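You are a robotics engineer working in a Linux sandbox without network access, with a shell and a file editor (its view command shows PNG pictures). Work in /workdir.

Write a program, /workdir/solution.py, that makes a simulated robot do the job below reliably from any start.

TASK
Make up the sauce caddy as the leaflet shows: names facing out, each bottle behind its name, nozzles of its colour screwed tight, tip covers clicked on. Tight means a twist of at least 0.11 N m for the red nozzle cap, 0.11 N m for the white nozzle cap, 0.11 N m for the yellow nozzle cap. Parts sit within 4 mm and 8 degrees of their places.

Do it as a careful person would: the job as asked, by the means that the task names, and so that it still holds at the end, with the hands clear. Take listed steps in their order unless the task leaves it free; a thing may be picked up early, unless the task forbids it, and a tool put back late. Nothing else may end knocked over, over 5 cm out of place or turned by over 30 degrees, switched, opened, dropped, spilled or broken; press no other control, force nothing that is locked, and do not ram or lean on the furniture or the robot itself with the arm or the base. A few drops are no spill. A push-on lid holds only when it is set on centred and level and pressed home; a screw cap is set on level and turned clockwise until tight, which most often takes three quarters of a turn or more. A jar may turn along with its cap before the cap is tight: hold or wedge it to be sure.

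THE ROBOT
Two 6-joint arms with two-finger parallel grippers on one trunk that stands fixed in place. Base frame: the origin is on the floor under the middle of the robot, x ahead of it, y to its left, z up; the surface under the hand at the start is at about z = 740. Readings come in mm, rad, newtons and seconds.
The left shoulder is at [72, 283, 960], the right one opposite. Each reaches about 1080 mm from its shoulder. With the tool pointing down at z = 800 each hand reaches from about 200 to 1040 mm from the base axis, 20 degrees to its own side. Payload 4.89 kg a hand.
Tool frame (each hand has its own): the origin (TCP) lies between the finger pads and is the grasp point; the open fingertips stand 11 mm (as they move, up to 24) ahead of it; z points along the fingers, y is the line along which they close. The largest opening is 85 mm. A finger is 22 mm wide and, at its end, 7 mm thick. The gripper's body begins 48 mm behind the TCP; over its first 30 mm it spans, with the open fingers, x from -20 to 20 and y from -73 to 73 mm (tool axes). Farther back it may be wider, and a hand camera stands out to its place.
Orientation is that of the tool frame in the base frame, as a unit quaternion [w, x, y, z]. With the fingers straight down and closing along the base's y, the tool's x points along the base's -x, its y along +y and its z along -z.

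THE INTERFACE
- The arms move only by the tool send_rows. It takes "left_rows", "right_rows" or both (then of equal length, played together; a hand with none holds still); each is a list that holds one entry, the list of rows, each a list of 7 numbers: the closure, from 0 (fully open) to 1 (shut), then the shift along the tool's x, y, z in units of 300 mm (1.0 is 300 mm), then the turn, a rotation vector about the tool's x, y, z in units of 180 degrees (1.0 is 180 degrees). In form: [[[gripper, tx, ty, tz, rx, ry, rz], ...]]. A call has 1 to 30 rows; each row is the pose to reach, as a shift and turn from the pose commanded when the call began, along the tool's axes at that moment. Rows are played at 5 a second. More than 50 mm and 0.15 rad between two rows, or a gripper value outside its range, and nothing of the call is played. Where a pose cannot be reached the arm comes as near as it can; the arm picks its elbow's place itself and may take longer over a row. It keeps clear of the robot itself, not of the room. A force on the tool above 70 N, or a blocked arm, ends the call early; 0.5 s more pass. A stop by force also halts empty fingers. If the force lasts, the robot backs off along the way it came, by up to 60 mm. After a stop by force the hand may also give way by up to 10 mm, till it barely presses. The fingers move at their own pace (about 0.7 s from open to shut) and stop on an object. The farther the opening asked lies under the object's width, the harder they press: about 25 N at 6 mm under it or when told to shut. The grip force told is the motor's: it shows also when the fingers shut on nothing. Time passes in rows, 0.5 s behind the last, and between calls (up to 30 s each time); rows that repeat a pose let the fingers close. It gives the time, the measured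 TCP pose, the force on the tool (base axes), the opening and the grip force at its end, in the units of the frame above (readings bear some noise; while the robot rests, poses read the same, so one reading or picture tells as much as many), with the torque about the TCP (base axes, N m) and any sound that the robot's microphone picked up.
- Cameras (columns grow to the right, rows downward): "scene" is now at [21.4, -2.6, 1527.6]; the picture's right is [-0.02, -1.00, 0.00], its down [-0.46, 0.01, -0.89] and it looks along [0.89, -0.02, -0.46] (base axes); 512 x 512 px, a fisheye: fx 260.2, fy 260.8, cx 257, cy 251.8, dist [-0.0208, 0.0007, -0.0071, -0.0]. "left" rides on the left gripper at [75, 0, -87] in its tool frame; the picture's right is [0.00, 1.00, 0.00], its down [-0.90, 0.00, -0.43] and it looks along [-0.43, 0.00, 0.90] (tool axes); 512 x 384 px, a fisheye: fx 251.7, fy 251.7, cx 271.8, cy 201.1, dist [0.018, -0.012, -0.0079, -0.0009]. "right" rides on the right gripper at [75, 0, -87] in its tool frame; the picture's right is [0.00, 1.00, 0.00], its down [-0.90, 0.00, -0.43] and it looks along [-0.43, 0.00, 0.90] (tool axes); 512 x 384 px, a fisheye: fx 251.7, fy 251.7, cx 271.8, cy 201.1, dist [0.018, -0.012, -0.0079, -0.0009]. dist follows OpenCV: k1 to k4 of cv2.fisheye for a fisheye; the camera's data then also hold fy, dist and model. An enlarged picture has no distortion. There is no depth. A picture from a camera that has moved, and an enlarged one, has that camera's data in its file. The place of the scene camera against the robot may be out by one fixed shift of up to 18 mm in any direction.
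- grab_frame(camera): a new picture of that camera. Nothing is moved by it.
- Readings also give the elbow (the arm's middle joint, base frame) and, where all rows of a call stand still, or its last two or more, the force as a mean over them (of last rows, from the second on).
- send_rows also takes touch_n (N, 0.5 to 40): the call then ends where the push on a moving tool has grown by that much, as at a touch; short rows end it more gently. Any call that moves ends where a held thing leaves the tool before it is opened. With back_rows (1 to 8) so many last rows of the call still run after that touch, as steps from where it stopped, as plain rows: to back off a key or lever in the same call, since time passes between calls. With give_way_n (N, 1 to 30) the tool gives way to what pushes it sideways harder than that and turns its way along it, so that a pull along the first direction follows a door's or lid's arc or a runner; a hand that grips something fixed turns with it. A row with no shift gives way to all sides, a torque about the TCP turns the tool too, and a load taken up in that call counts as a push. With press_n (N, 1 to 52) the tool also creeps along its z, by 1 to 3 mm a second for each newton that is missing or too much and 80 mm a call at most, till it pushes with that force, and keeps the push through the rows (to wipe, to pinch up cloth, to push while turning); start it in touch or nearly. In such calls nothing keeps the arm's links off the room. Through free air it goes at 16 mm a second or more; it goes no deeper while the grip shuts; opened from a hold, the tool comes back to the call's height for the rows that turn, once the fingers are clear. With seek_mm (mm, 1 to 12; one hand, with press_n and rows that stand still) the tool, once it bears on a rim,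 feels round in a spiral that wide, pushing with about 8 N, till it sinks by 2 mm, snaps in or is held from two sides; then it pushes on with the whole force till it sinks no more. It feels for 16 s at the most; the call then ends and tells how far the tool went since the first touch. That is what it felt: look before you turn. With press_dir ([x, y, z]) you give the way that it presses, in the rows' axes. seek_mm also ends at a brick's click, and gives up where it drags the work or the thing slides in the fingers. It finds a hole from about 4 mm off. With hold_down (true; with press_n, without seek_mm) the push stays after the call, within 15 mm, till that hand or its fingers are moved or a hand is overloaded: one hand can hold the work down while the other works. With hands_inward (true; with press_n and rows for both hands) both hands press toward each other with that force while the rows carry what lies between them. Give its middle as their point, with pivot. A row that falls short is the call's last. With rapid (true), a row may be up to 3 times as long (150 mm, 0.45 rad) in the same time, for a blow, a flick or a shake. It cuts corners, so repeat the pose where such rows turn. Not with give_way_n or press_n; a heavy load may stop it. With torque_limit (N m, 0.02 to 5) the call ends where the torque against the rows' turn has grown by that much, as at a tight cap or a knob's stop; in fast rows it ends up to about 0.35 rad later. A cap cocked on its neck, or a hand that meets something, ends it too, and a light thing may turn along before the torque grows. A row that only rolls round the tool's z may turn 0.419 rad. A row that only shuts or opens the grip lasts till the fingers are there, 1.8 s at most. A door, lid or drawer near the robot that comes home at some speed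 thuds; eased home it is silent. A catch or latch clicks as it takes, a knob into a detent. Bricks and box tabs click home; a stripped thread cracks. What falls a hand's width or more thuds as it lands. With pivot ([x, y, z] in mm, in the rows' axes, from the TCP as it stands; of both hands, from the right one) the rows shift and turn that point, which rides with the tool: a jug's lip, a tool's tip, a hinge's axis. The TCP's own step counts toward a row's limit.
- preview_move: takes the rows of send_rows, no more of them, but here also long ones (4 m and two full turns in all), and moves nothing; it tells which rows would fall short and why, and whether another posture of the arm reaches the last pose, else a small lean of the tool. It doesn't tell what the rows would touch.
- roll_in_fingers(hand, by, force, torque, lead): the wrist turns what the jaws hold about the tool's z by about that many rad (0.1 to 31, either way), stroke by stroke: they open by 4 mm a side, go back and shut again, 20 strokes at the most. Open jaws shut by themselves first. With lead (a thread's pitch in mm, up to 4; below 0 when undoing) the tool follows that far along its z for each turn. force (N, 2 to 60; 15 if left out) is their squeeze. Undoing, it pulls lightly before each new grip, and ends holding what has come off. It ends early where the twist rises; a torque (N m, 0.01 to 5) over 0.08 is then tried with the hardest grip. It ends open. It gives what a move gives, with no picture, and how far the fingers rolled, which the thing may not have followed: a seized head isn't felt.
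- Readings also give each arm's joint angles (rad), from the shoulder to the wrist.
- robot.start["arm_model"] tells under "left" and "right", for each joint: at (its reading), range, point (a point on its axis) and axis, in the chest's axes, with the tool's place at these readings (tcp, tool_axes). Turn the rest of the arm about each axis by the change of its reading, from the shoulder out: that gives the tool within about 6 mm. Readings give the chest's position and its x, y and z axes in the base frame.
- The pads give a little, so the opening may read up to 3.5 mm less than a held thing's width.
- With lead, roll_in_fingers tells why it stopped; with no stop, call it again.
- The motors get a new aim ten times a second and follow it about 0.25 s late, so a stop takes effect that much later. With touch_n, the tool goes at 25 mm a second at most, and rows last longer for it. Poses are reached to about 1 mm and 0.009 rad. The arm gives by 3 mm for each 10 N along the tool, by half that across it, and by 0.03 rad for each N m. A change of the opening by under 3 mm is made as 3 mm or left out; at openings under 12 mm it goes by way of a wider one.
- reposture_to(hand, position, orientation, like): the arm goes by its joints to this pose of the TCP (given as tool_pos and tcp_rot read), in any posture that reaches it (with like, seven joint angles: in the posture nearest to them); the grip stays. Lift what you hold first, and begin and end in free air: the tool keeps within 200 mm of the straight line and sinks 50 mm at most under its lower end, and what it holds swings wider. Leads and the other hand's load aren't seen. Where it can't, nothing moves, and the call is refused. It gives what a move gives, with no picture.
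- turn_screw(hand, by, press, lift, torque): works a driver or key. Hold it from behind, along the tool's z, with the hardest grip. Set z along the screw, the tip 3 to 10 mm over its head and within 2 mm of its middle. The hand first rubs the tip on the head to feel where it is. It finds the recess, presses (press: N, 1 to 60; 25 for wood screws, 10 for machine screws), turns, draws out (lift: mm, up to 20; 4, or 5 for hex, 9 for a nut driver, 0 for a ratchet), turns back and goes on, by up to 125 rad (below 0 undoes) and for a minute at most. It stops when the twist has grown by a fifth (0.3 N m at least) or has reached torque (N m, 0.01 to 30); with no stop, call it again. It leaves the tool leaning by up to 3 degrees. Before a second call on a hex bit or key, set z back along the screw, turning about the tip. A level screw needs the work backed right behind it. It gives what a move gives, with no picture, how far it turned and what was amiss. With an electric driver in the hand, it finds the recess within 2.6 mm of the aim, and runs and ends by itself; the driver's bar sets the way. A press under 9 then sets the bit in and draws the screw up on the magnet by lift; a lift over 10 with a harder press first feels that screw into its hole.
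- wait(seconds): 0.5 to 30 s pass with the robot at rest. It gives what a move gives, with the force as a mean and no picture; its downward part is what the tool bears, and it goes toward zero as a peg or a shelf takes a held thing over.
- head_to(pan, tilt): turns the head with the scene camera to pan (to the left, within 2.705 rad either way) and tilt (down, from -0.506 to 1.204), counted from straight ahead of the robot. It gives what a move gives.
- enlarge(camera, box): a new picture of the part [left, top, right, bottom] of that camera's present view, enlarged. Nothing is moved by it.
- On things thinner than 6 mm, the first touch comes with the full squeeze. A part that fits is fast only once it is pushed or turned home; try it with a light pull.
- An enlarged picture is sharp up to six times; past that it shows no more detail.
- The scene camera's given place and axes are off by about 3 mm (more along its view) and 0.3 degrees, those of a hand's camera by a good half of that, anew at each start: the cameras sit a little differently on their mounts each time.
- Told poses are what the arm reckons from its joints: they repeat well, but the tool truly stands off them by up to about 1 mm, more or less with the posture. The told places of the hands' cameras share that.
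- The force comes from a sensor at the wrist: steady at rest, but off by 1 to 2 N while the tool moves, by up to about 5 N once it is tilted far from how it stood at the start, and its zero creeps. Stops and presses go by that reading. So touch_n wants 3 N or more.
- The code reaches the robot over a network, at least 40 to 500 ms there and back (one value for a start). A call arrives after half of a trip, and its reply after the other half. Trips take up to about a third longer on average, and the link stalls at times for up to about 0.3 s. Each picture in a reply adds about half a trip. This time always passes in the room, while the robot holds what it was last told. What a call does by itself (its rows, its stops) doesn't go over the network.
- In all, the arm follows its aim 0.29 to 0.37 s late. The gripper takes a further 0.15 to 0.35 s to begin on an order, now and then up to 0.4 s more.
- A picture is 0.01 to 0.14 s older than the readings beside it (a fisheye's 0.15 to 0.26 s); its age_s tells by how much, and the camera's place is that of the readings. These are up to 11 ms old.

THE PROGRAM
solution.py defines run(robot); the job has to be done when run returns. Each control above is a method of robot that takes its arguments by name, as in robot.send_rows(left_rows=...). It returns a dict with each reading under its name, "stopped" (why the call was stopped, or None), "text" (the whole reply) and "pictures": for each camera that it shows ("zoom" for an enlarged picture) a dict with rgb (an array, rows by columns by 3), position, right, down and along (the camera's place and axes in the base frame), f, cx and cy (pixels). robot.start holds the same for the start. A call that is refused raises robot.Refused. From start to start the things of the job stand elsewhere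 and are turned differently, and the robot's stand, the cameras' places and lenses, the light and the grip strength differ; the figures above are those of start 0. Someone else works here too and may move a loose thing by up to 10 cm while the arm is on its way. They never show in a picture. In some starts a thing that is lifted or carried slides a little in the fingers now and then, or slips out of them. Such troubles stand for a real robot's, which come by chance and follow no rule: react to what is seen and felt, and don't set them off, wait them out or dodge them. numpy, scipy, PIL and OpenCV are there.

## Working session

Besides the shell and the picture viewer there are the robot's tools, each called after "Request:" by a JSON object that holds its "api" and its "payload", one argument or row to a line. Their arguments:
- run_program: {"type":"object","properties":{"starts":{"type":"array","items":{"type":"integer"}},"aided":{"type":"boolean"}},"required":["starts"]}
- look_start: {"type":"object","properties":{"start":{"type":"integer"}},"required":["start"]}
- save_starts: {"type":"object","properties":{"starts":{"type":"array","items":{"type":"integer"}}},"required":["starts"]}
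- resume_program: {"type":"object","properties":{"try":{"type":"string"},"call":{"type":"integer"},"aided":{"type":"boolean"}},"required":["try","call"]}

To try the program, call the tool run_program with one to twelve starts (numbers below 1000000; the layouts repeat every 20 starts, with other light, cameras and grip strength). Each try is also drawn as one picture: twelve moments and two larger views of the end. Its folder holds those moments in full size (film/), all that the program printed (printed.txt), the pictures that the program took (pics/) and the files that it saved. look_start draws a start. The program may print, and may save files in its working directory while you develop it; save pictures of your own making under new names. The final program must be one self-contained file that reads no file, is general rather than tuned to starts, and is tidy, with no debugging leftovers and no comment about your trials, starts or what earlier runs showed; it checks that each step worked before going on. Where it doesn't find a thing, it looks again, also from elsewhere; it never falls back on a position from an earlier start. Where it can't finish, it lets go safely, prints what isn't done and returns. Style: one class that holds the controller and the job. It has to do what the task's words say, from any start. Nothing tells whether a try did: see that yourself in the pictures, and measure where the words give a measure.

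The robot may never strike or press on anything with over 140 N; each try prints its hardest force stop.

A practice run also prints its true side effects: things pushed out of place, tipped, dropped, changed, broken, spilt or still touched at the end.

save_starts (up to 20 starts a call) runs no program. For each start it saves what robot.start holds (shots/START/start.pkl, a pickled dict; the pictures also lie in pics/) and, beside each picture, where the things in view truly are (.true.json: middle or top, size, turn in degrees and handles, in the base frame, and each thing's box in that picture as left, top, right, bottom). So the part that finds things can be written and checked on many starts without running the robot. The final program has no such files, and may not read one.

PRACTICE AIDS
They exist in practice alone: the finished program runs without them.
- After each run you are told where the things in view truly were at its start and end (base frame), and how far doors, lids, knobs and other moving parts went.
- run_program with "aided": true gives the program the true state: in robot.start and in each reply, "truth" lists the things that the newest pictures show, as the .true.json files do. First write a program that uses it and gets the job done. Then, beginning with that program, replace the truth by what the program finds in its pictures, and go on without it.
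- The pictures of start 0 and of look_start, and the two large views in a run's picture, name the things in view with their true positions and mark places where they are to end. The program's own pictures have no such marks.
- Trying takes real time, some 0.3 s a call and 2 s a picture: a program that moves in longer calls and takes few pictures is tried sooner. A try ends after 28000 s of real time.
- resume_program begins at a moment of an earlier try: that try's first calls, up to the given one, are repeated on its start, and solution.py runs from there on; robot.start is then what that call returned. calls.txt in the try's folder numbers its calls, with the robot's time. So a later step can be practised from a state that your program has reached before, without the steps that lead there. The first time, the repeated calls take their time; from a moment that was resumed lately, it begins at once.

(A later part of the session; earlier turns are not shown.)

```bash
cd /workdir; sed -n 1,400p src/f_job.py
```

```text
# ------------------------------------------------------------------ the job

# How a part is held: its width, the opening to come in with, the height of the straight way up from it, the holds
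# that serve to mount it, and further ones for setting it upright. A hold is the tool's tilt and the place (x, z)
# of the fingertips in the part's frame, and a cost.
Grip = namedtuple("Grip", "width opening lift holds righting")
GRIPS = {
    "strip": Grip(4, 28, 45, [(0, -8, 42, 0), (15, -18, 45, 2), (-15, 0, 45, 2), (30, -18, 47, 4), (-30, 0, 47, 4)],
                  [(0, x, 42, 1) for x in (-85, -50, 50, 85)]),
    "flat strip": Grip(55, 70, 40, [], [(tilt, x, 0.3 + abs(tilt) / 9, abs(tilt) / 8)
                                        for tilt in (0, 12, -12, 24) for x in (-85, -62, -35, 0, 35, 62, 85)]),
    "bottle": Grip(50, 78, 70, [(0, 0, 85, 0), (10, 3, 85, 0.7), (20, 6, 86, 1.2), (30, 9, 87, 2)],
                   [(48, 12, 78, 1), (60, 12, 72, 0.5), (72, 12, 72, 1), (-54, -12, 76, 1.5)]),
    "cap": Grip(41.5, 64, 55, [(0, 0, 2.5, 0), (12, 0, 4.5, 1), (24, 2, 6.5, 2)],
                [(50, 6, 5, 1), (65, 8, 6, 0.5), (80, 9, 7, 0.5), (-65, -8, 6, 1), (-80, -9, 7, 1)]),
    "cover": Grip(14, 34, 35, [(0, 0, 2.5, 0), (15, 0, 5, 1), (30, 1, 7.5, 2), (45, -2, 1.7, 0.3), (60, 0.3, 3.3, 0),
                               (75, 2.9, 8.8, 0.2), (90, 5.8, 9.5, 0.5), (-75, -2.9, 8.8, 1), (-90, -5.8, 9.5, 1)], [])}
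# How a lying part is slid about: the opening, how far the fingertips are over its middle, and whether they pinch it.
SHUNTS = {"strip": [(14, 3, False)], "bottle": [(64, -10, True), (28, 21, False)],
          "cap": [(62, -12, True)], "cover": [(30, -2, True), (6, 7, False)]}
Grasp = namedtuple("Grasp", "cost hand hold tool")
Load = namedtuple("Load", "name grip hold pose width")

MOUNT = pose_at((75, 0, -87), 0, -25.5) @ pose_at(yaw=90)
PARKED = {"left": tool_at((450, 650, 1120)), "right": tool_at((450, -650, 1120))}
PARTS = [f"{colour} {kind}" for kind in ("bottle", "cap", "cover") for colour in COLOURS]
SLOT = pose_at((0, -42.5, LEDGE_HEIGHT))
CAP_SEAT, COVER_SEAT, HOLD_WAY = 128.5, 37.0, 70.0
SNUG_NM, TIGHT_NM, THREAD = 0.2, 0.28, 720.0
X, Y = np.eye(3)[:2]


def other_hand(hand):
    return HANDS[1 - HANDS.index(hand)]


def base_of(name):
    """What a part is mounted on."""
    colour, _, kind = name.rpartition(" ")
    return {"cap": f"{colour} bottle", "cover": f"{colour} cap"}.get(kind, "caddy")


def grip_of(name, pose):
    return GRIPS["flat strip" if is_flat(name, pose) else kind_of(name)]


def frame_of(name, pose):
    """The frame in which holds are given: the part's own; for the strip a level one under its middle or its top edge."""
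    if name != "strip":
        return pose
    level = pose_at(yaw=heading_of(pose[:3, 0]), pitch=-np.degrees(np.arcsin(pose[2, 0])))
    if not is_flat(name, pose):
        return shifted(level, apply(pose, 48 * UP) - apply(level, 48 * UP))
    frame = shifted(level, centre_of(name, pose))
    return frame @ pose_at(bottom_of(name, inv(frame) @ pose) * UP)


def pinched(name, pose):
    """How a part at that pose in the tool frame sits once the pads have squared and centred it."""
    if name == "strip" and abs(pose[1, 1]) > 0.7:
        squared = swung(pose, 1, pose[1, 1] * Y)
    else:
        axis = 0 if name == "strip" else 2
        squared = swung(pose, axis, pose[:3, axis] * (1, 0, 1))
    return shifted(squared, centre_of(name, pose) * (1, 0, 1) - centre_of(name, squared))


class Trouble(Exception):
    """A step did not work. The things named have to be found anew before it is tried again."""

    def __init__(self, why, *lost):
        super().__init__(why)
        self.lost = lost


class CaddyMaker:
    def __init__(self, robot):
        self.robot, self.state = robot, robot.start
        self.closures = dict.fromkeys(HANDS, 0.0)
        self.mounts = dict.fromkeys(HANDS, MOUNT)
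        self.loads = dict.fromkeys(HANDS)
        self.poses = {}
        self.mounted = set()
        self.holes = {}
        self.dropped = set()
        self.strip_ran = Y
        self.seen_at = []
        self.balked_at = {hand: [] for hand in HANDS}

    # -------------------------------------------------------------- moving

    def tool(self, hand):
        w, *xyz = self.state[hand + "_tcp_rot"]
        tool = pose_at(self.state[hand + "_tool_pos"])
        tool[:3, :3] = Rotation.from_quat([*xyz, w]).as_matrix()
        return tool

    def width(self, hand):
        return self.state[hand + "_grip_width"]

    def heard(self, sound):
        return sound in str(self.state.get("heard"))

    def send(self, hand, steps, **options):
        """Play one call of steps (shift and turn in the tool's axes); tells why it stopped, if it did."""
        rows = [[self.closures[hand], *(step[:3] / 300).tolist(), *(step[3:] / np.pi).tolist()] for step in steps]
        self.state = self.robot.send_rows(**{hand + "_rows": [rows]}, **options)
        note_reply(self, hand, options)  #D
        if "out of reach" in self.state["text"]:
            self.balked_at[hand].append(apply(self.tool(hand), -WRIST * UP))
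        load = self.loads[hand]
        gone = "left the tool" in str(self.state["stopped"])
        if load and load.width > 1.5 and (gone or abs(self.width(hand) - load.width) > 1.5):
            self.loads[hand] = load._replace(width=0 if gone else self.width(hand))
            raise Trouble(f"the {load.name} slipped", load.name)
        return self.state["stopped"]

    def follow(self, hand, way, pace=40):
        """Go through the stances in free air: gently with a load, and with an upright bottle ready to stop at a touch."""
        load = self.loads[hand]
        guard = {"touch_n": 4} if load and kind_of(load.name) == "bottle" and np.ptp(np.array(way)[:, 4]) < 35 else {}
        for tools in paced(way, 22 if load else pace):
            back = inv(self.tool(hand))
            if self.send(hand, [step_of(back @ tool) for tool in tools], **guard):
                raise Trouble(f"the {hand} arm was stopped on its way", *[load.name] if load else [])
            if norm(self.tool(hand)[:3, 3] - tools[-1][:3, 3]) > 8:
                raise Trouble(f"the {hand} arm fell short")

    def straight(self, hand, goal, pace=25.0, **options):
        step = step_of(inv(self.tool(hand)) @ goal)
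        shares = eased(max(norm(step[:3]) / pace, norm(step[3:]) / 0.1))
        return self.send(hand, np.outer(np.r_[shares, 1], step), **options)

    def settle(self, hand, goal, pace=25.0):
        """Go straight to a pose nearby and trim away what the arm misses it by."""
        for _ in range(3):
            miss = step_of(inv(self.tool(hand)) @ goal)
            if norm(miss[:3]) < 0.25 and norm(miss[3:]) < 0.002:
                return
            if self.straight(hand, goal, pace) or norm(self.tool(hand)[:3, 3] - goal[:3, 3]) > 4:
                raise Trouble(f"the {hand} hand did not get to its place")

    def touch(self, hand, by, force, pace=4.0):
        """Shift the tool till it pushes with the force; tells whether it did."""
        return bool(self.straight(hand, shifted(self.tool(hand), by), max(pace, norm(by) / 25), touch_n=force))

    def rise(self, hand, height):
        if self.straight(hand, shifted(self.tool(hand), height * UP), 15.0):
            raise Trouble(f"the {hand} hand was stopped going up")

    def set_opening(self, hand, opening):
        self.closures[hand] = float(1 - opening / 85)
        self.send(hand, np.zeros((2, 6)))

    def balls(self, hand, tools, opening, load=None):
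        """Strain of the arm, and all that moves with it, at each of the tool poses."""
        riding = hand_balls(opening)
        if load:
            riding = np.vstack([riding, load_balls(shape_of(load.name), load.pose)])
        strain, arm = posture(hand, tools)
        for wrist in self.balked_at[hand]:
            strain += 12 * np.maximum(0, 1 - norm(arm[:, 0, :3] - wrist, axis=1) / 90)
        return strain, np.concatenate([carried(tools, riding), arm], 1)

    def room(self, hand, tools, opening, load=None, but=(), others=None):
        """Strain, gap to the things (and to other balls) and height over the worktop at each of the tool poses."""
        strain, balls = self.balls(hand, tools, opening, load)
        gaps = [gap_to(balls, shape_of(name), pose) for name, pose in self.poses.items() if name not in but]
        gaps.append(np.minimum(FAR, 800 - (np.abs(balls[..., 1]) + balls[..., 3]).max(1)))
        gaps.append((norm(balls[..., :2], axis=-1) - balls[..., 3]).min(1) - TRUNK)
        if others is not None:
            gaps.append(gap_between(balls, others))
        return strain, np.min(gaps, 0), (balls[..., 2] - balls[..., 3]).min(1) - TABLE

    def costs(self, hand, tools, opening, away, but=()):
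        """How awkward it is to reach each of the tool poses and to go straight away from it by the given shift."""
        ways = np.stack([tools] * 4)
        ways[..., :3, 3] += np.array([0, 0.15, 0.45, 1])[:, None, None] * away
        strain, gaps, heights = self.room(hand, ways.reshape(-1, 4, 4), opening, but=but)
        costs = np.where((gaps > 0) & (heights > 0), strain + 4 * np.maximum(0, 1 - gaps / 15) ** 2, np.inf)
        return costs.reshape(4, -1).max(0)

    def travel(self, hand, goal, alone=True):
        """Go to the pose: an empty hand high over the things, a load no higher than it has to be.

        Alone, the other hand is parked first.
        """
        other = other_hand(hand)
        if alone:
            self.park(other)
        start, end = stance_of(hand, self.tool(hand)), stance_of(hand, goal)
        others = self.balls(other, self.tool(other)[None], self.width(other), self.loads[other])[1][0]
        load, opening = self.loads[hand], self.width(hand)
        if effort_of(end - start, 40) < 2:
            strain, gaps, _ = self.room(hand, tools_of(np.linspace(start, end, 7)), opening, load, others=others)
            if gaps.min() > min(10, gaps[0], gaps[-1]) - 1:
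                return self.follow(hand, [start, end])
        for turning in turnings(start, end):
            grid, first, last = stances_round(start, end, turning)
            strain, gaps, heights = (np.reshape(values, grid.shape[:3])
                                     for values in self.room(hand, tools_of(grid), opening, load, others=others))
            tolls = 1 + strain / 2 + 30 * (np.maximum(0, 1 - gaps / 28) ** 2 + np.maximum(0, 1 - heights / 28) ** 2)
            tolls += heights / 25 if load else 6 * np.maximum(0, 1 - heights / 160)
            gaps = np.minimum(gaps, heights)
            tolls[gaps < min(10, gaps[first], gaps[last]) - 1] = np.inf
            tolls[first] = 1
            way = cheapest_way(grid, tolls, first, last)
            if way is not None:
                return self.follow(hand, way)
        raise Trouble(f"the {hand} arm has no free way")

    def park(self, hand):
        if norm(self.tool(hand)[:3, 3] - PARKED[hand][:3, 3]) > 20:
            load = self.loads[hand]
            tilt = tilt_of(self.tool(hand)) if load and kind_of(load.name) == "bottle" else 0
            self.travel(hand, tool_at(PARKED[hand][:3, 3], 0, tilt), alone=False)

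    # -------------------------------------------------------------- looking

    def zoom(self, hand, point, radius):
        """An enlarged picture of the hand's camera that shows the ball of that radius round the point."""
        lens, local = self.robot.start["pictures"][hand], apply(inv(self.tool(hand) @ MOUNT), point)
        aside = norm(local[:2]) + 1e-9
        centre = np.array([lens["cx"], lens["cy"]]) + lens["f"] * np.arctan2(aside, local[2]) * local[:2] / aside
        size = np.array(lens["rgb"].shape[1::-1])
        half = np.clip(lens["f"] * np.arctan(radius / norm(local)), 42, size[1] / 2)
        centre = np.clip(centre, half, size - half)
        return self.robot.enlarge(camera=hand, box=np.r_[centre - half, centre + half].tolist())["pictures"]["zoom"]

    def look(self, hand, point, radius):
        picture = self.zoom(hand, point, radius)
        tool = camera_of(picture) @ inv(MOUNT)
        tool[:3, 3] = self.tool(hand)[:3, 3]
        note_view(self, hand, tool @ self.mounts[hand])  #D
        return make_view(picture, tool @ self.mounts[hand])

    def calibrate(self, hand):
        self.set_opening(hand, 85)
        for yaw in (0, 40, -40):
            self.travel(hand, PARKED[hand] @ pose_at(yaw=yaw), alone=False)
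            mount, match = calibrate(self.zoom(hand, self.tool(hand)[:3, 3], 59), MOUNT)
            note("calibrated", hand, mount[:3, 3], match)  #D
            if match > 0.7:
                self.mounts[hand] = mount
                return

    def overview(self):
        """The whole worktop from the head, with the arms out of the way."""
        for hand in HANDS:
            self.park(hand)
        self.state = self.robot.head_to(pan=0.0, tilt=0.82)
        lens = self.robot.start["pictures"]["scene"]
        boxes = [[lens["cx"] + left, lens["cy"] - 85, lens["cx"] + left + 179, lens["cy"] + 94] for left in (-177, -2)]
        pictures = [self.robot.enlarge(camera="scene", box=box)["pictures"]["zoom"] for box in boxes]
        return join_views([make_view(picture, camera_of(picture)) for picture in pictures])

    def solids(self, but=()):
        """All that may hide something: the things and the fingers with what they hold."""
        found = [apply(pose, solid) for name, pose in self.poses.items() if name not in but for solid in shape_of(name)["solids"]]
        for hand, load in self.loads.items():
            found += [apply(self.tool(hand), solid) for solid in finger_solids(self.width(hand))]
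            if load and load.name not in but:
                found += [apply(self.tool(hand) @ load.pose, solid) for solid in shape_of(load.name)["solids"]]
        return found

    def view_from_above(self, point, distance, radius, slant=0, but=(), sides=()):
        """Bring a hand's camera over the point, with a free line of sight and if possible to one of the sides, and look."""
        choices = []
        for hand in HANDS:
            load = self.loads[hand]
            tilts = [tilt_of(self.tool(hand))] if load else (-12, 0, 12, 24, 36)
            stances = list(itertools.product(range(-120, 121, 20), tilts))
            tools = np.array([tool_at(point, yaw, tilt) @ pose_at((-20, 0, -distance)) for yaw, tilt in stances])
            strain, gaps, heights = self.room(hand, tools, self.width(hand), load)
            eyes = (tools @ MOUNT)[:, None, :3, 3]
            sight = point + (eyes - point) * np.linspace(0.05, 0.7, 14)[:, None]
            sight = np.dstack([sight, np.zeros(sight.shape[:2])])
            clear = np.min([gap_to(sight, shape_of(name), pose) for name, pose in self.poses.items() if name not in but]
                           + [np.full(len(tools), 40)], 0)
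            costs = strain + np.abs(np.array(stances)[:, 1] - slant) / 40 + 2 * np.clip(1 - clear / 15, 0, 1)
            if len(sides):
                costs += np.maximum(0, 3 - ((eyes[:, 0] - point) @ np.transpose(sides)).max(1) / 45)
            costs += 3 * bool(load) + norm(tools[:, :3, 3] - self.tool(hand)[:3, 3], axis=1) / 1500
            choices += [(cost, hand, tool) for cost, tool, free in zip(costs, tools, (gaps > 20) & (heights > 50)) if free]
        cost, hand, tool = min(choices, key=lambda choice: choice[0], default=(np.inf, None, None))
        if np.isinf(cost):
            return None
        if not self.loads[hand] and self.width(hand) < 80:
            self.set_opening(hand, 85)
        self.travel(hand, tool)
        return self.look(hand, point, radius)

    def fit(self, views, name, pose, search=0.0, spread=3.0):
        """Refit the pose of a thing that is at rest; gives it with the share of matching edges."""
        shape, shifts = shape_of(name), [spread * X, spread * Y, 0.3 * UP]
        turns = [] if " " in name and lean_of(pose) < 45 else [spread * UP * (3 if " " in name else 0.5)]
        if name == "strip" and name in self.dropped:
            shifts[2], turns = spread * UP, turns + [2 * spread * pose[:3, 0], 0.7 * spread * np.cross(pose[:3, 0], UP)]
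        elif turns and name in self.dropped and kind_of(name) != "cover":
            shifts[2], turns = spread / 3 * UP, turns + [spread * pose[:3, 1]]
        freedoms = freedoms_of(pose, shifts, turns, centre_of(name, pose))
        blockers = self.solids(but=self.beside(name) if name in self.dropped else [name, "rest"])
        fits = [refine(views, shape, pose, freedoms, blockers, reaches=(4, 3, 2.5, 2.5))]
        fits += [refine(views, shape, align(view, shape, pose, freedoms, search, blockers)[0], freedoms, blockers) for view in views]
        pose, match = max(fits, key=lambda fit: fit[1])
        return settled(name, pose), match

    def remember(self, name, pose):
        """Note a thing's pose, and with it the poses of what belongs to it."""
        if name == "caddy":
            for part in self.mounted:
                self.poses[part] = pose @ inv(self.poses[name]) @ self.poses[part]
        if name == "strip" and name not in self.mounted | self.dropped:
            self.poses["rest"] = shifted(pose, -STRIP_ON_REST * UP)
        if name == "strip":
            self.strip_ran = pose[:3, 0]
        self.poses[name] = pose
        self.seen_at.append(pose[:2, 3])

    def seat_of(self, name):
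        colour, _, kind = name.rpartition(" ")
        places = {"strip": SLOT, "bottle": pose_at((self.holes.get(colour, 0), 0, HOLE_FLOOR)),
                  "cap": pose_at((0, 0, CAP_SEAT)), "cover": pose_at((0, 0, COVER_SEAT))}
        return self.poses[base_of(name)] @ places[kind]

    def beside(self, name):
        """The thing, and what it may lie on: these do not hide it."""
        if name not in self.dropped:
            return [name, "rest"] if name == "strip" else [name]
        return [name] if name == "strip" else [name, "rest", "caddy"]

    def detect(self, view, name, region=on_worktop):
        dropped = name in self.dropped
        return detect(view, name, self.solids(self.beside(name)), region, dropped, self.poses.get("caddy") if dropped else None)

    def lies_of(self, view, name, pose):
        """The poses in which a thing may be that was detected at this one."""
        dropped, pixel = name in self.dropped, project(view, centre_of(name, pose))
        if name == "caddy":
            return [pose, pose @ pose_at(yaw=180)]
        if not dropped and kind_of(name) != "cover":
            return [pose]
        if name == "strip":
            stances = fallen(name, [heading_of(pose[:3, 0])], range(0, 180, 15))
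            stances += [shifted(stance, 9 * UP) for stance in stances[5:8]]
        else:
            stances = [np.eye(4)] + fallen(name, yaw_of(pose) + np.arange(0, 360, 30 if kind_of(name) == "cover" else 180))
        return [placed(view, pixel, shape_of(name), stance, self.poses.get("caddy") if dropped else None) for stance in stances]

    def inspect(self, name, guess):
        """Look for a thing round a pose with a hand's camera, twice if in doubt, and measure it; tells whether it is there."""
        kind, point, but = kind_of(name), centre_of(name, guess), self.beside(name)
        distance, radius, slant = {"caddy": (190, 190, 20), "strip": (170, 170, 30), "bottle": (170, 130, 5)}.get(kind, (110, 75, 0))
        board = kind == "strip" and name in self.dropped
        two_sided = board or kind == "caddy"
        sides = [-guess[:3, 1]] if kind == "strip" else ()
        if board:
            distance, slant = 185, 5
        if two_sided:
            sides = np.outer((1, -1), np.cross(guess[:3, 0], UP))
        views, options, match = [], [], 0.0
        if board and self.over_its_seat(name):
            options = [self.seat_of(name) @ pose_at((0, y, z), 0, pitch) for y, z, pitch in ((-3, 30, 0), (0, 15, 8), (0, 15, -8), (0, 0, 0))]
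        while len(views) < 2 and (two_sided or not views or 0 < match < 0.8):
            view = self.view_from_above(point, distance, radius, slant, but, sides)
            if view is None:
                break
            views.append(view)
            pose, score = self.detect(view, name, lambda spots: on_worktop(spots) & (norm((spots - point)[..., :2], axis=-1) < radius))
            if score > 0.35:
                options += self.lies_of(view, name, pose)
                point, guess = centre_of(name, pose), pose
            fits = [self.fit(views, name, option, search=8) for option in options if len(views) > board]
            pose, match = max(fits, key=lambda fit: fit[1], default=(None, 0.0))
            note_pose(self, "inspect", name, pose, score, np.sort([f[1] for f in fits])[::-1][:4])  #D
            toward = view["camera"][:3, 3] - point
            sides = np.outer((1, -1), np.cross(guess[:3, 0] if two_sided else toward / norm(toward[:2]), UP))
            if two_sided:
                sides = sides[sides @ toward <= 0]
        if match < 0.6:
            return False
        if board:
            pose = self.face_of(views, pose)
        elif kind == "strip":
            self.holes = self.holes or dict(zip(self.names_on(views[0], pose), (-HOLE_PITCH, 0, HOLE_PITCH)))
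            if not self.holes:
                return False
        elif kind == "caddy":
            pose = max((pose, pose @ pose_at(yaw=180)), key=lambda each: self.clips_shown(views, each))
            pose = self.fit(views, name, pose, search=3)[0]
        self.remember(name, pose)
        return True

    def over_its_seat(self, name):
        return {name, base_of(name)} <= set(self.poses) and norm((self.poses[name] - self.seat_of(name))[:2, 3]) < 15

    def on_its_seat(self, name):
        """Whether the part is seen at its place: the strip with its names facing out, a cap loose on its neck."""
        seat = shifted(self.seat_of(name), 6 * (kind_of(name) == "cap") * UP)
```

```bash
cd /workdir; sed -n 401,775p src/f_job.py
```

```text
        distance, radius = (170, 170) if name == "strip" else (130, 25 + middle_of(shape_of(name))[2])
        right, back = self.poses["caddy"][:3, :2].T
        for sides in ([-back], [0.6 * way * right - 0.8 * back for way in (1, -1)]):
            view = self.view_from_above(centre_of(name, seat), distance, radius, 25, [name, "caddy"], sides)
            pose, match = self.fit([view], name, seat, search=3, spread=1.0) if view else (seat, 0)
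            note_pose(self, "on seat", name, pose, match, (inv(seat) @ pose)[:3, 3])  #D
            there = match > 0.7 and (np.abs((inv(seat) @ pose)[:3, 3]) < (6, 4, 4)).all()
            if there and (name != "strip" or self.names_on(view, pose) == tuple(self.holes)):
                self.poses[name] = seat if kind_of(name) in ("strip", "bottle") else pose
                return True
        return False

    def clips_shown(self, views, pose):
        """How plainly the steel clips show against the wood of the front, if the caddy has this pose."""
        shares = []
        for view in views:
            clips = silhouette(view, [apply(pose, solid) for solid in CADDY["solids"][2:]])
            clips &= silhouette(view, [apply(pose, CADDY_FRONT)]) & ~silhouette(view, self.solids(but=["caddy"]))
            if apply(inv(pose), view["camera"][:3, 3])[1] < -70 and clips.any():
                shares.append(1 - np.mean(tints(view)["wood"][clips]))
        note("clips", yaw_of(pose), np.array(shares))  #D
        return max(shares, default=0.23)

    def face_of(self, views, pose):
        """The true pose of a strip that was fitted as a plain board: it still runs the way it did, and its labels may show."""
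        middle = pose_at(middle_of(STRIP))
        poses = [pose @ middle @ pose_at(yaw=yaw, pitch=pitch) @ inv(middle) for yaw in (0, 180) for pitch in (0, 180)]
        poses = [each for each in poses if each[:3, 0] @ self.strip_ran > 0]
        view = max(views, key=lambda view: abs(apply(inv(pose), view["camera"][:3, 3])[1]))
        facing, averted = sorted(poses, key=lambda each: apply(inv(each), view["camera"][:3, 3])[1])
        labels = silhouette(view, [apply(facing, label) for label in LABELS["solids"]])
        return facing if np.mean((tints(view)["red"] | tints(view)["yellow"])[labels]) > 0.15 else averted

    @staticmethod
    def names_on(view, pose):
        """The colours of the strip's labels, which are the sauces' own, from left to right; none if they do not show."""
        labels = [silhouette(view, [apply(pose, label)]) for label in LABELS["solids"]]
        shares = {colour: [tints(view)[colour][label].sum() / (label.sum() + 1) for label in labels] for colour in ("red", "yellow")}
        order = {int(np.argmax(each)): colour for colour, each in shares.items() if max(each) > 0.2}
        note("labels", np.array(list(shares.values())).ravel())  #D
        return tuple(order.get(k, "white") for k in range(3)) if len(order) == 2 else ()

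    def locate(self, name, overview=None):
        """Find a thing: where it was last seen, from the head, and last by sweeping the worktop with the hands."""
        if self.holder_of(name):
            self.lay_aside(self.holder_of(name))
        if name in self.dropped and self.over_its_seat(name) and self.on_its_seat(name):
            if kind_of(name) in ("strip", "bottle"):
                self.mounted.add(name)
                self.dropped.discard(name)
            return
        last = self.poses.get(name)
        if last is not None and self.inspect(name, last):
            return
        if name != "caddy":
            self.poses.pop(name, None)
        if name in PARTS:
            self.dropped.add(name)
        around = (last if last is not None else self.poses.get("caddy", pose_at((700, 0, 0))))[:3, 3]
        spots = sorted(lattice((540, 840), (-450, -150, 150, 450), (TABLE,)), key=lambda spot: norm((spot - around)[:2]))
        views = itertools.chain([overview or self.overview()], (self.view_from_above(spot, 260, 290) for spot in spots))
        for view in filter(None, views):
            pose, score = self.detect(view, name)
            note_pose(self, "search", name, pose, score)  #D
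            if score > 0.35 and self.inspect(name, pose):
                return
        if name == "strip" and self.holes:
            self.dropped.add(name)
        raise Trouble(f"the {name} is nowhere to be seen", name)

    def survey(self):
        for hand in HANDS:
            self.follow(hand, [stance_of(hand, self.tool(hand)), stance_of(hand, PARKED[hand])])
        for hand in HANDS:
            self.calibrate(hand)
        view = self.overview()
        for name in ["strip", "leaflet", "caddy"] + PARTS:
            pose, score = self.detect(view, name)
            note_pose(self, "overview", name, pose, score)  #D
            if score > 0.35:
                self.remember(name, pose)
        rough = dict(self.poses)
        for name in sorted(["strip", "caddy"] + PARTS, key=lambda name: -rough.get(name, pose_at((0, -900, 0)))[1, 3]):
            self.locate(name, view)
        if "leaflet" in rough:
            errors = [centre_of(name, self.poses[name]) - centre_of(name, rough[name]) for name in rough if name != "leaflet"]
            self.poses["leaflet"] = shifted(rough["leaflet"], np.median(errors, 0))

    # -------------------------------------------------------------- handling

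    def grasps(self, name, pose, lift=None, righting=False):
        """The best way for each hand and hold to have the part at that pose in the fingers."""
        grip, frame, best = grip_of(name, pose), frame_of(name, pose), {}
        turns = [turn for turn in range(0, 360, 180 if name == "strip" else 10) if abs((frame @ pose_at(yaw=turn))[2, 1]) < 0.1]
        for k, (tilt, x, z, extra) in enumerate(grip.holds + grip.righting * righting):
            hold = tool_at((x, 0, z), 0, tilt) @ pose_at((0, 0, -tip_ahead(grip.width)))
            tools = np.array([frame @ pose_at(yaw=turn) @ hold for turn in turns])
            for hand in HANDS:
                costs = self.costs(hand, tools, grip.opening, (lift or grip.lift) * UP, but=[name]) + extra
                for cost, turn, tool in zip(costs, turns, tools):
                    key = hand, (k, turn if name == "strip" else 0)
                    if cost < best.get(key, [np.inf])[0]:
                        best[key] = Grasp(cost, *key, tool)
        return list(best.values())

    @staticmethod
    def pair(picks, places):
        """The cheapest grasp among the picks that one of the places goes with, and what both cost."""
        pairs = [(pick.cost + place.cost, pick) for pick in picks for place in places if pick[1:3] == place[1:3]]
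        return min(pairs, key=lambda pair: pair[0], default=(np.inf, None))

    def free_spots(self, name, near):
        """Free spots amid the things, spread out, those near the given point first."""
        amid = cv2.convexHull(np.float32(self.seen_at))
        spots = np.array([spot for spot in lattice(range(450, 900, 25), range(-425, 426, 25), (TABLE,))
                          if cv2.pointPolygonTest(amid, tuple(spot[:2]), True) > -15])
        probes = np.c_[spots + 10 * UP, np.full(len(spots), 45)][:, None]
        gaps = np.min([gap_to(probes, shape_of(other), pose) for other, pose in self.poses.items() if other != name], 0)
        chosen = []
        for k in np.argsort(norm((spots - near)[:, :2], axis=1) / 6 + norm(spots[:, :2] - (620, 0), axis=1) / 18 - gaps):
            if gaps[k] > 0 and all(norm(spots[k] - spot) > 70 for spot in chosen):
                chosen.append(spots[k])
        return chosen[:24]

    def halts(self, name, near):
        """Poses in which the part may be let go at free spots, each with the pose in which it then comes to rest."""
        stances = [(np.eye(4), np.eye(4))]
        if kind_of(name) == "cover":
            stances += [(stance, stance) for stance in fallen(name, (90, -90))]
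        elif kind_of(name) == "cap":
            stances += [(grounded(name, pose_at(yaw=yaw, pitch=38)), np.eye(4)) for yaw in (0, 90, 180, 270)]
        elif name == "strip":
            stances = [(stance, stance) for stance in [pose_at(yaw=90)] + fallen(name, (90,))]
        return [(shifted(stance, spot), shifted(rest, spot)) for spot in self.free_spots(name, near) for stance, rest in stances]

    def pick(self, name, grasp):
        hand, pose = grasp.hand, self.poses[name]
        grip, hold, shape = grip_of(name, pose), inv(frame_of(name, pose)) @ grasp.tool, shape_of(name)
        self.set_opening(hand, 85)
        self.travel(hand, shifted(grasp.tool, grip.lift * UP))
        view = self.look(hand, centre_of(name, pose), 18 + norm(middle_of(shape) - np.vstack(shape["solids"]), axis=1).max())
        pose, match = self.fit([view], name, pose, search=6, spread=1.5)
        note_pose(self, "pick", name, pose, match)  #D
        if match < 0.55:
            raise Trouble(f"the {name} is not where it was", name)
        self.remember(name, pose)
        tool = frame_of(name, pose) @ hold
        self.set_opening(hand, grip.opening)
        self.settle(hand, shifted(tool, 12 * UP), 15.0)
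        self.touch(hand, -12 * UP, 6)
        if self.tool(hand)[2, 3] < tool[2, 3] + 2.5:
            self.set_opening(hand, 0)
        if abs(self.width(hand) - grip.width) > min(3.5, grip.width / 2):
            self.set_opening(hand, grip.opening)
            self.rise(hand, grip.lift)
            raise Trouble(f"the fingers missed the {name}", name)
        self.hold(hand, name, grip, grasp.hold, self.poses.pop(name))
        self.rise(hand, 42 if grip is GRIPS["strip"] else 26)

    def hold(self, hand, name, grip, hold, pose):
        self.loads[hand] = Load(name, grip, hold, pinched(name, inv(self.tool(hand)) @ pose), self.width(hand))

    def release(self, hand):
        """Let go of the load where it is, and go up from it."""
        load, self.loads[hand] = self.loads[hand], None
        self.set_opening(hand, load.grip.opening)
        self.rise(hand, load.grip.lift)

    def held_pose(self, hand):
        return self.tool(hand) @ self.loads[hand].pose

    def holder_of(self, name):
        return next((hand for hand, load in self.loads.items() if load and load.name == name), None)

    def tool_for(self, hand, goal):
        """The tool pose that brings the load to the goal; a round part may end up turned about its axis."""
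        if self.loads[hand].name != "strip":
            goal = shifted(swung(self.held_pose(hand), 2, goal[:3, 2]), (goal - self.held_pose(hand))[:3, 3])
        return goal @ inv(self.loads[hand].pose)

    def refit_load(self, hand, view):
        """Measure how the load sits in the fingers now: it may have slid down and swung about the pads."""
        load, tool, pose = self.loads[hand], self.tool(hand), self.held_pose(hand)
        shape, closing = shape_of(load.name), tool[:3, 1]
        ahead = np.cross(closing, UP)
        shifts, turns, slides = [3 * UP, 0.4 * closing, 0.4 * ahead], [1.5 * closing, 0.2 * ahead], (0, -1, -2, -3, -4, 1)
        if load.name == "strip":
            shifts, turns, slides = [2 * ahead, 0.3 * closing], [0.2 * UP], (0, -1.5, 1.5, -3, 3)
        freedoms = freedoms_of(pose, shifts, turns, apply(tool, (0, 0, tip_ahead(self.width(hand)) - 8)))
        blockers = self.solids(but=[load.name, *self.poses])
        fits = [refine([view], shape, pose @ nudge(slid * freedoms[0]), freedoms, blockers) for slid in slides]
        pose, match = max(fits, key=lambda fit: fit[1] + 0.05 * (fit is fits[0]))
        note("in hand", load.name, "moved", (pose - self.held_pose(hand))[:3, 3], lean_of(pose), np.array([f[1] for f in fits]))  #D
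        if match < 0.45:
            raise Trouble(f"the {load.name} is not in the fingers as it should be", load.name)
        self.loads[hand] = load._replace(pose=inv(tool) @ pose)

    def put_down(self, hand):
        """Feel for the worktop with the load, if it is still in the fingers, and let go."""
        name = self.loads[hand].name
        if self.loads[hand].width > 1.5:
            self.touch(hand, (TABLE - 6 - bottom_of(name, self.held_pose(hand))) * UP, 3.5)
        self.poses[name] = grounded(name, self.held_pose(hand), TABLE)
        self.dropped.add(name)
        if name == "strip":
            self.strip_ran = self.poses[name][:3, 0]
        self.release(hand)

    def lay_aside(self, hand):
        """Put down a load that may hang lower than it did: straight down if there is room, else at a free spot."""
        load, tool, held = self.loads[hand], self.tool(hand), self.held_pose(hand)
        down = np.array([shifted(tool, share * (TABLE - bottom_of(load.name, held)) * UP) for share in np.linspace(0, 1, 9)])
        _, gaps, heights = self.room(hand, down, load.grip.opening, load)
        if load.width > 1.5 and (gaps.min() < 6 or heights.min() < -16):
            self.rise(hand, load.grip.lift - 15)
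            self.loads[hand] = load._replace(pose=inv(self.tool(hand)) @ held, width=self.width(hand))
            places = (place for pose, _ in self.halts(load.name, held[:3, 3]) if grip_of(load.name, pose) is load.grip
                      for place in self.grasps(load.name, pose, righting=True) if place[1:3] == (hand, load.hold))
            try:
                for place in itertools.islice(places, 1):
                    self.travel(hand, shifted(place.tool, (load.grip.lift + 10) * UP))
            finally:
                self.loads[hand] = self.loads[hand]._replace(pose=load.pose)
        self.put_down(hand)

    def onward(self, name, pose, places):
        """What it costs to bring the part from that pose to one of the places without putting it down."""
        return self.plan_hand_over(pose, places)[0] if is_flat(name, pose) else self.pair(self.grasps(name, pose), places)[0]

    def relay(self, name, picks, places, limit):
        """Move the part to a spot, or set it upright, if picking it up from there is easier; tells whether it did."""
        best = limit, None, None
        for pose, rest in self.halts(name, self.poses[name][:3, 3]):
            stops = self.grasps(name, pose, righting=True)
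            first, pick = self.pair(picks, stops)
            cost = first + 1 + self.onward(name, rest, places) if first < best[0] else np.inf
            if cost < best[0]:
                best = cost, pick, self.pair(stops, [pick])[1]
            if best[0] < min(limit, 12 if name == "strip" else 6):
                break
        _, pick, stop = best
        if pick:
            note("relay", name, best[0], stop.tool[:3, 3], pick.hand, pick.hold, stance_of(pick.hand, pick.tool))  #D
            self.pick(name, pick)
            self.travel(pick.hand, shifted(stop.tool, 26 * UP))
            self.put_down(pick.hand)
            self.locate(name)
        return bool(pick)

    def shunts(self, name):
        """Ways to slide a part over the worktop, pinched anyhow or under the fingertips: cost, hand, opening and stances."""
        pose, kind = self.poses[name], kind_of(name)
        centre, axis = centre_of(name, pose), pose[:3, 0 if kind == "strip" else 2]
        points = [centre + along * axis for along in {"strip": (0, -70, 70), "bottle": (-10, -45, 25)}.get(kind, (0,))]
        yaws = heading_of(axis) + np.arange(0, 360, 180 if kind == "bottle" else 20)
        for opening, rise, pinch in SHUNTS[kind]:
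            tools = np.array([tool_at(point + rise * UP, yaw, tilt) @ pose_at((0, 0, -tip_ahead(opening)))
                              for point in points for yaw in yaws for tilt in (0, 15, 30, 42)])
            for hand in HANDS:
                costs = self.costs(hand, tools, opening, 45 * UP, but=[name]) + np.resize((0, 0.5, 1, 1.5), len(tools))
                if np.isinf(costs.min()):
                    continue
                tool = tools[costs.argmin()]
                load, start = Load(name, None, None, inv(tool) @ pose, 0), stance_of(hand, tool)
                for by, turn in itertools.product(np.vstack([ring(far, 0, 12) for far in (35, 75, 130)]),
                                                  (0, 50, -50, 100, -100, 150, -150) if pinch else (0,)):
                    way = np.linspace(start, start + (*by, turn, 0), 9)
                    strain, gaps, _ = self.room(hand, tools_of(way), opening, load, but=[name])
                    if np.isfinite(strain.max()) and gaps.min() > min(2, gaps[0]) - 1:
                        cost = costs.min() + strain[-1] - gaps[-1] / 5 + norm(way[-1, :2] - (650, 0)) / 50 + abs(turn) / 100
                        yield cost + norm(by) / 100 + 3 * (not pinch), hand, opening, pinch, way

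    def shunt(self, name, places):
        """Slide a part that no hold suits as it lies to a spot, and a heading, where one does."""
        pose = self.poses[name]
        wanted = places + [stop for halt, _ in self.halts(name, pose[:3, 3])[:20] for stop in self.grasps(name, halt, righting=True)]
        options = sorted(self.shunts(name), key=lambda option: option[0])
        if not options:
            raise Trouble(f"no hand can get at the {name}", name)

        def outcome(way):
            first, last = tools_of(way[[0, -1]])
            return last @ inv(first) @ pose

        helpful = (each for each in options[:150] if self.pair(self.grasps(name, outcome(each[-1]), righting=True), wanted)[0] < 12)
        _, hand, opening, pinch, way = next(helpful, options[0])
        note("shunt", name, hand, opening, way[0], way[-1] - way[0])  #D
        tool = tools_of(way[0])[0]
        self.set_opening(hand, opening)
        self.travel(hand, shifted(tool, 45 * UP))
        self.touch(hand, (tool - self.tool(hand))[:3, 3] - (0 if pinch else 8) * UP, 4)
        if pinch:
            self.set_opening(hand, 0)
        way[:, 2] = self.tool(hand)[2, 3] + pinch
        self.poses[name] = outcome(way)
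        self.dropped.add(name)
        self.follow(hand, way, pace=8)
        self.set_opening(hand, opening)
        self.rise(hand, 45)
        self.locate(name)

    def plan_hand_over(self, pose, places):
        """Cost, how to pinch the flat strip, where to hold it up on end, and the place for the other hand's hold."""
        seat, best = self.seat_of("strip"), (np.inf, None, None, None)
        spots = lattice((600, 700, 800), (-120, 0, 120), (970, 1030, 1090))
        for pick in sorted(self.grasps("strip", pose, righting=True), key=lambda pick: pick.cost):
            load = Load("strip", GRIPS["flat strip"], pick.hold, inv(pick.tool) @ pose, STRIP_HEIGHT)
            tilt = tilt_of(pick.tool) - tilt_of(frame_of("strip", pose) @ tool_at((0, 0, 0), pick.hold[1])) + 90
            givers = tools_of(np.array([(*spot, yaw, tilt) for spot in spots for yaw in range(-90, 91, 15)], float))
            for place in places:
                relative = load.pose @ inv(seat) @ place.tool
                if (place.hand == pick.hand or pick.cost + place.cost > best[0]
                        or gap_between(carried(relative[None], hand_balls(40)), hand_balls(70))[0] < 8):
                    continue
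                strain, *spare = self.room(pick.hand, givers, STRIP_HEIGHT, load, but=["strip"])
                reach, *more = self.room(place.hand, givers @ relative, 40, but=["strip"])
                costs = np.where(np.min(spare + more, 0) > 25, pick.cost + place.cost + strain + reach, np.inf)
                giver = givers[costs.argmin()][None]
                giving, taking = self.balls(pick.hand, giver, 70)[1], self.balls(place.hand, giver @ relative, 40)[1]
                if costs.min() < best[0] and gap_between(taking, giving[0])[0] > 8:
                    best = costs.min(), pick, giver[0], place
        return best

    def hand_over_strip(self, pick, meeting, place):
        """Pinch the flat strip across its width, hold it up on end, and take it by its faces with the other hand."""
        giver, taker = pick.hand, place.hand
        note("hand over", giver, pick.hold, stance_of(giver, pick.tool), stance_of(giver, meeting), place.hold)  #D
        self.pick("strip", pick)
        self.travel(giver, shifted(pick.tool, 90 * UP))
        self.travel(giver, meeting)
        tool = self.held_pose(giver) @ inv(self.seat_of("strip")) @ place.tool
        self.set_opening(taker, 40)
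        self.travel(taker, tool @ pose_at((0, 0, -50)), alone=False)
        note_close(self, giver)  #D
        self.settle(taker, tool @ pose_at((0, 0, -25)), 10.0)
        met = self.touch(taker, 25 * tool[:3, 2], 4)
        pose, load, self.loads[giver] = self.held_pose(giver), self.loads[giver], None
        if not met:
            self.set_opening(taker, 0)
        if abs(self.width(taker) - GRIPS["strip"].width) < 2:
            self.hold(taker, "strip", GRIPS["strip"], place.hold, pose)
            self.set_opening(giver, 75)
            self.straight(giver, self.tool(giver) @ pose_at((0, 0, -50)))
        else:
            self.loads[giver] = load
            self.set_opening(taker, 40)
            self.straight(taker, tool @ pose_at((0, 0, -50)))
            raise Trouble("the other hand missed the strip", "strip")

    def fetch(self, name, places):
        """Have the part in the fingers in a way that one of the places goes with, regrasping it if need be."""
        if not places:
            raise Trouble(f"no hand reaches the place of the {name}", "caddy")
        for _ in range(7):
            hand = self.holder_of(name)
            suits = [place for place in places if hand and place[1:3] == (hand, self.loads[hand].hold)]
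            if suits:
                return min(suits, key=lambda place: place.cost)
            if hand:
                self.locate(name)
            if is_flat(name, self.poses[name]):
                cost, *plan = self.plan_hand_over(self.poses[name], places)
                if cost < np.inf:
                    self.hand_over_strip(*plan)
                    continue
            picks = self.grasps(name, self.poses[name], righting=True)
            cost, pick = (np.inf, None) if is_flat(name, self.poses[name]) else self.pair(picks, places)
            note("fetch", name, cost, pick and (pick.hand, pick.hold, stance_of(pick.hand, pick.tool)))  #D
            if cost > (9 if name == "strip" else 5) and self.relay(name, picks, places, cost):
                continue
            if pick:
                self.pick(name, pick)
            else:
                self.shunt(name, places)
        raise Trouble(f"the {name} could not be taken in a way that suits its place")
```

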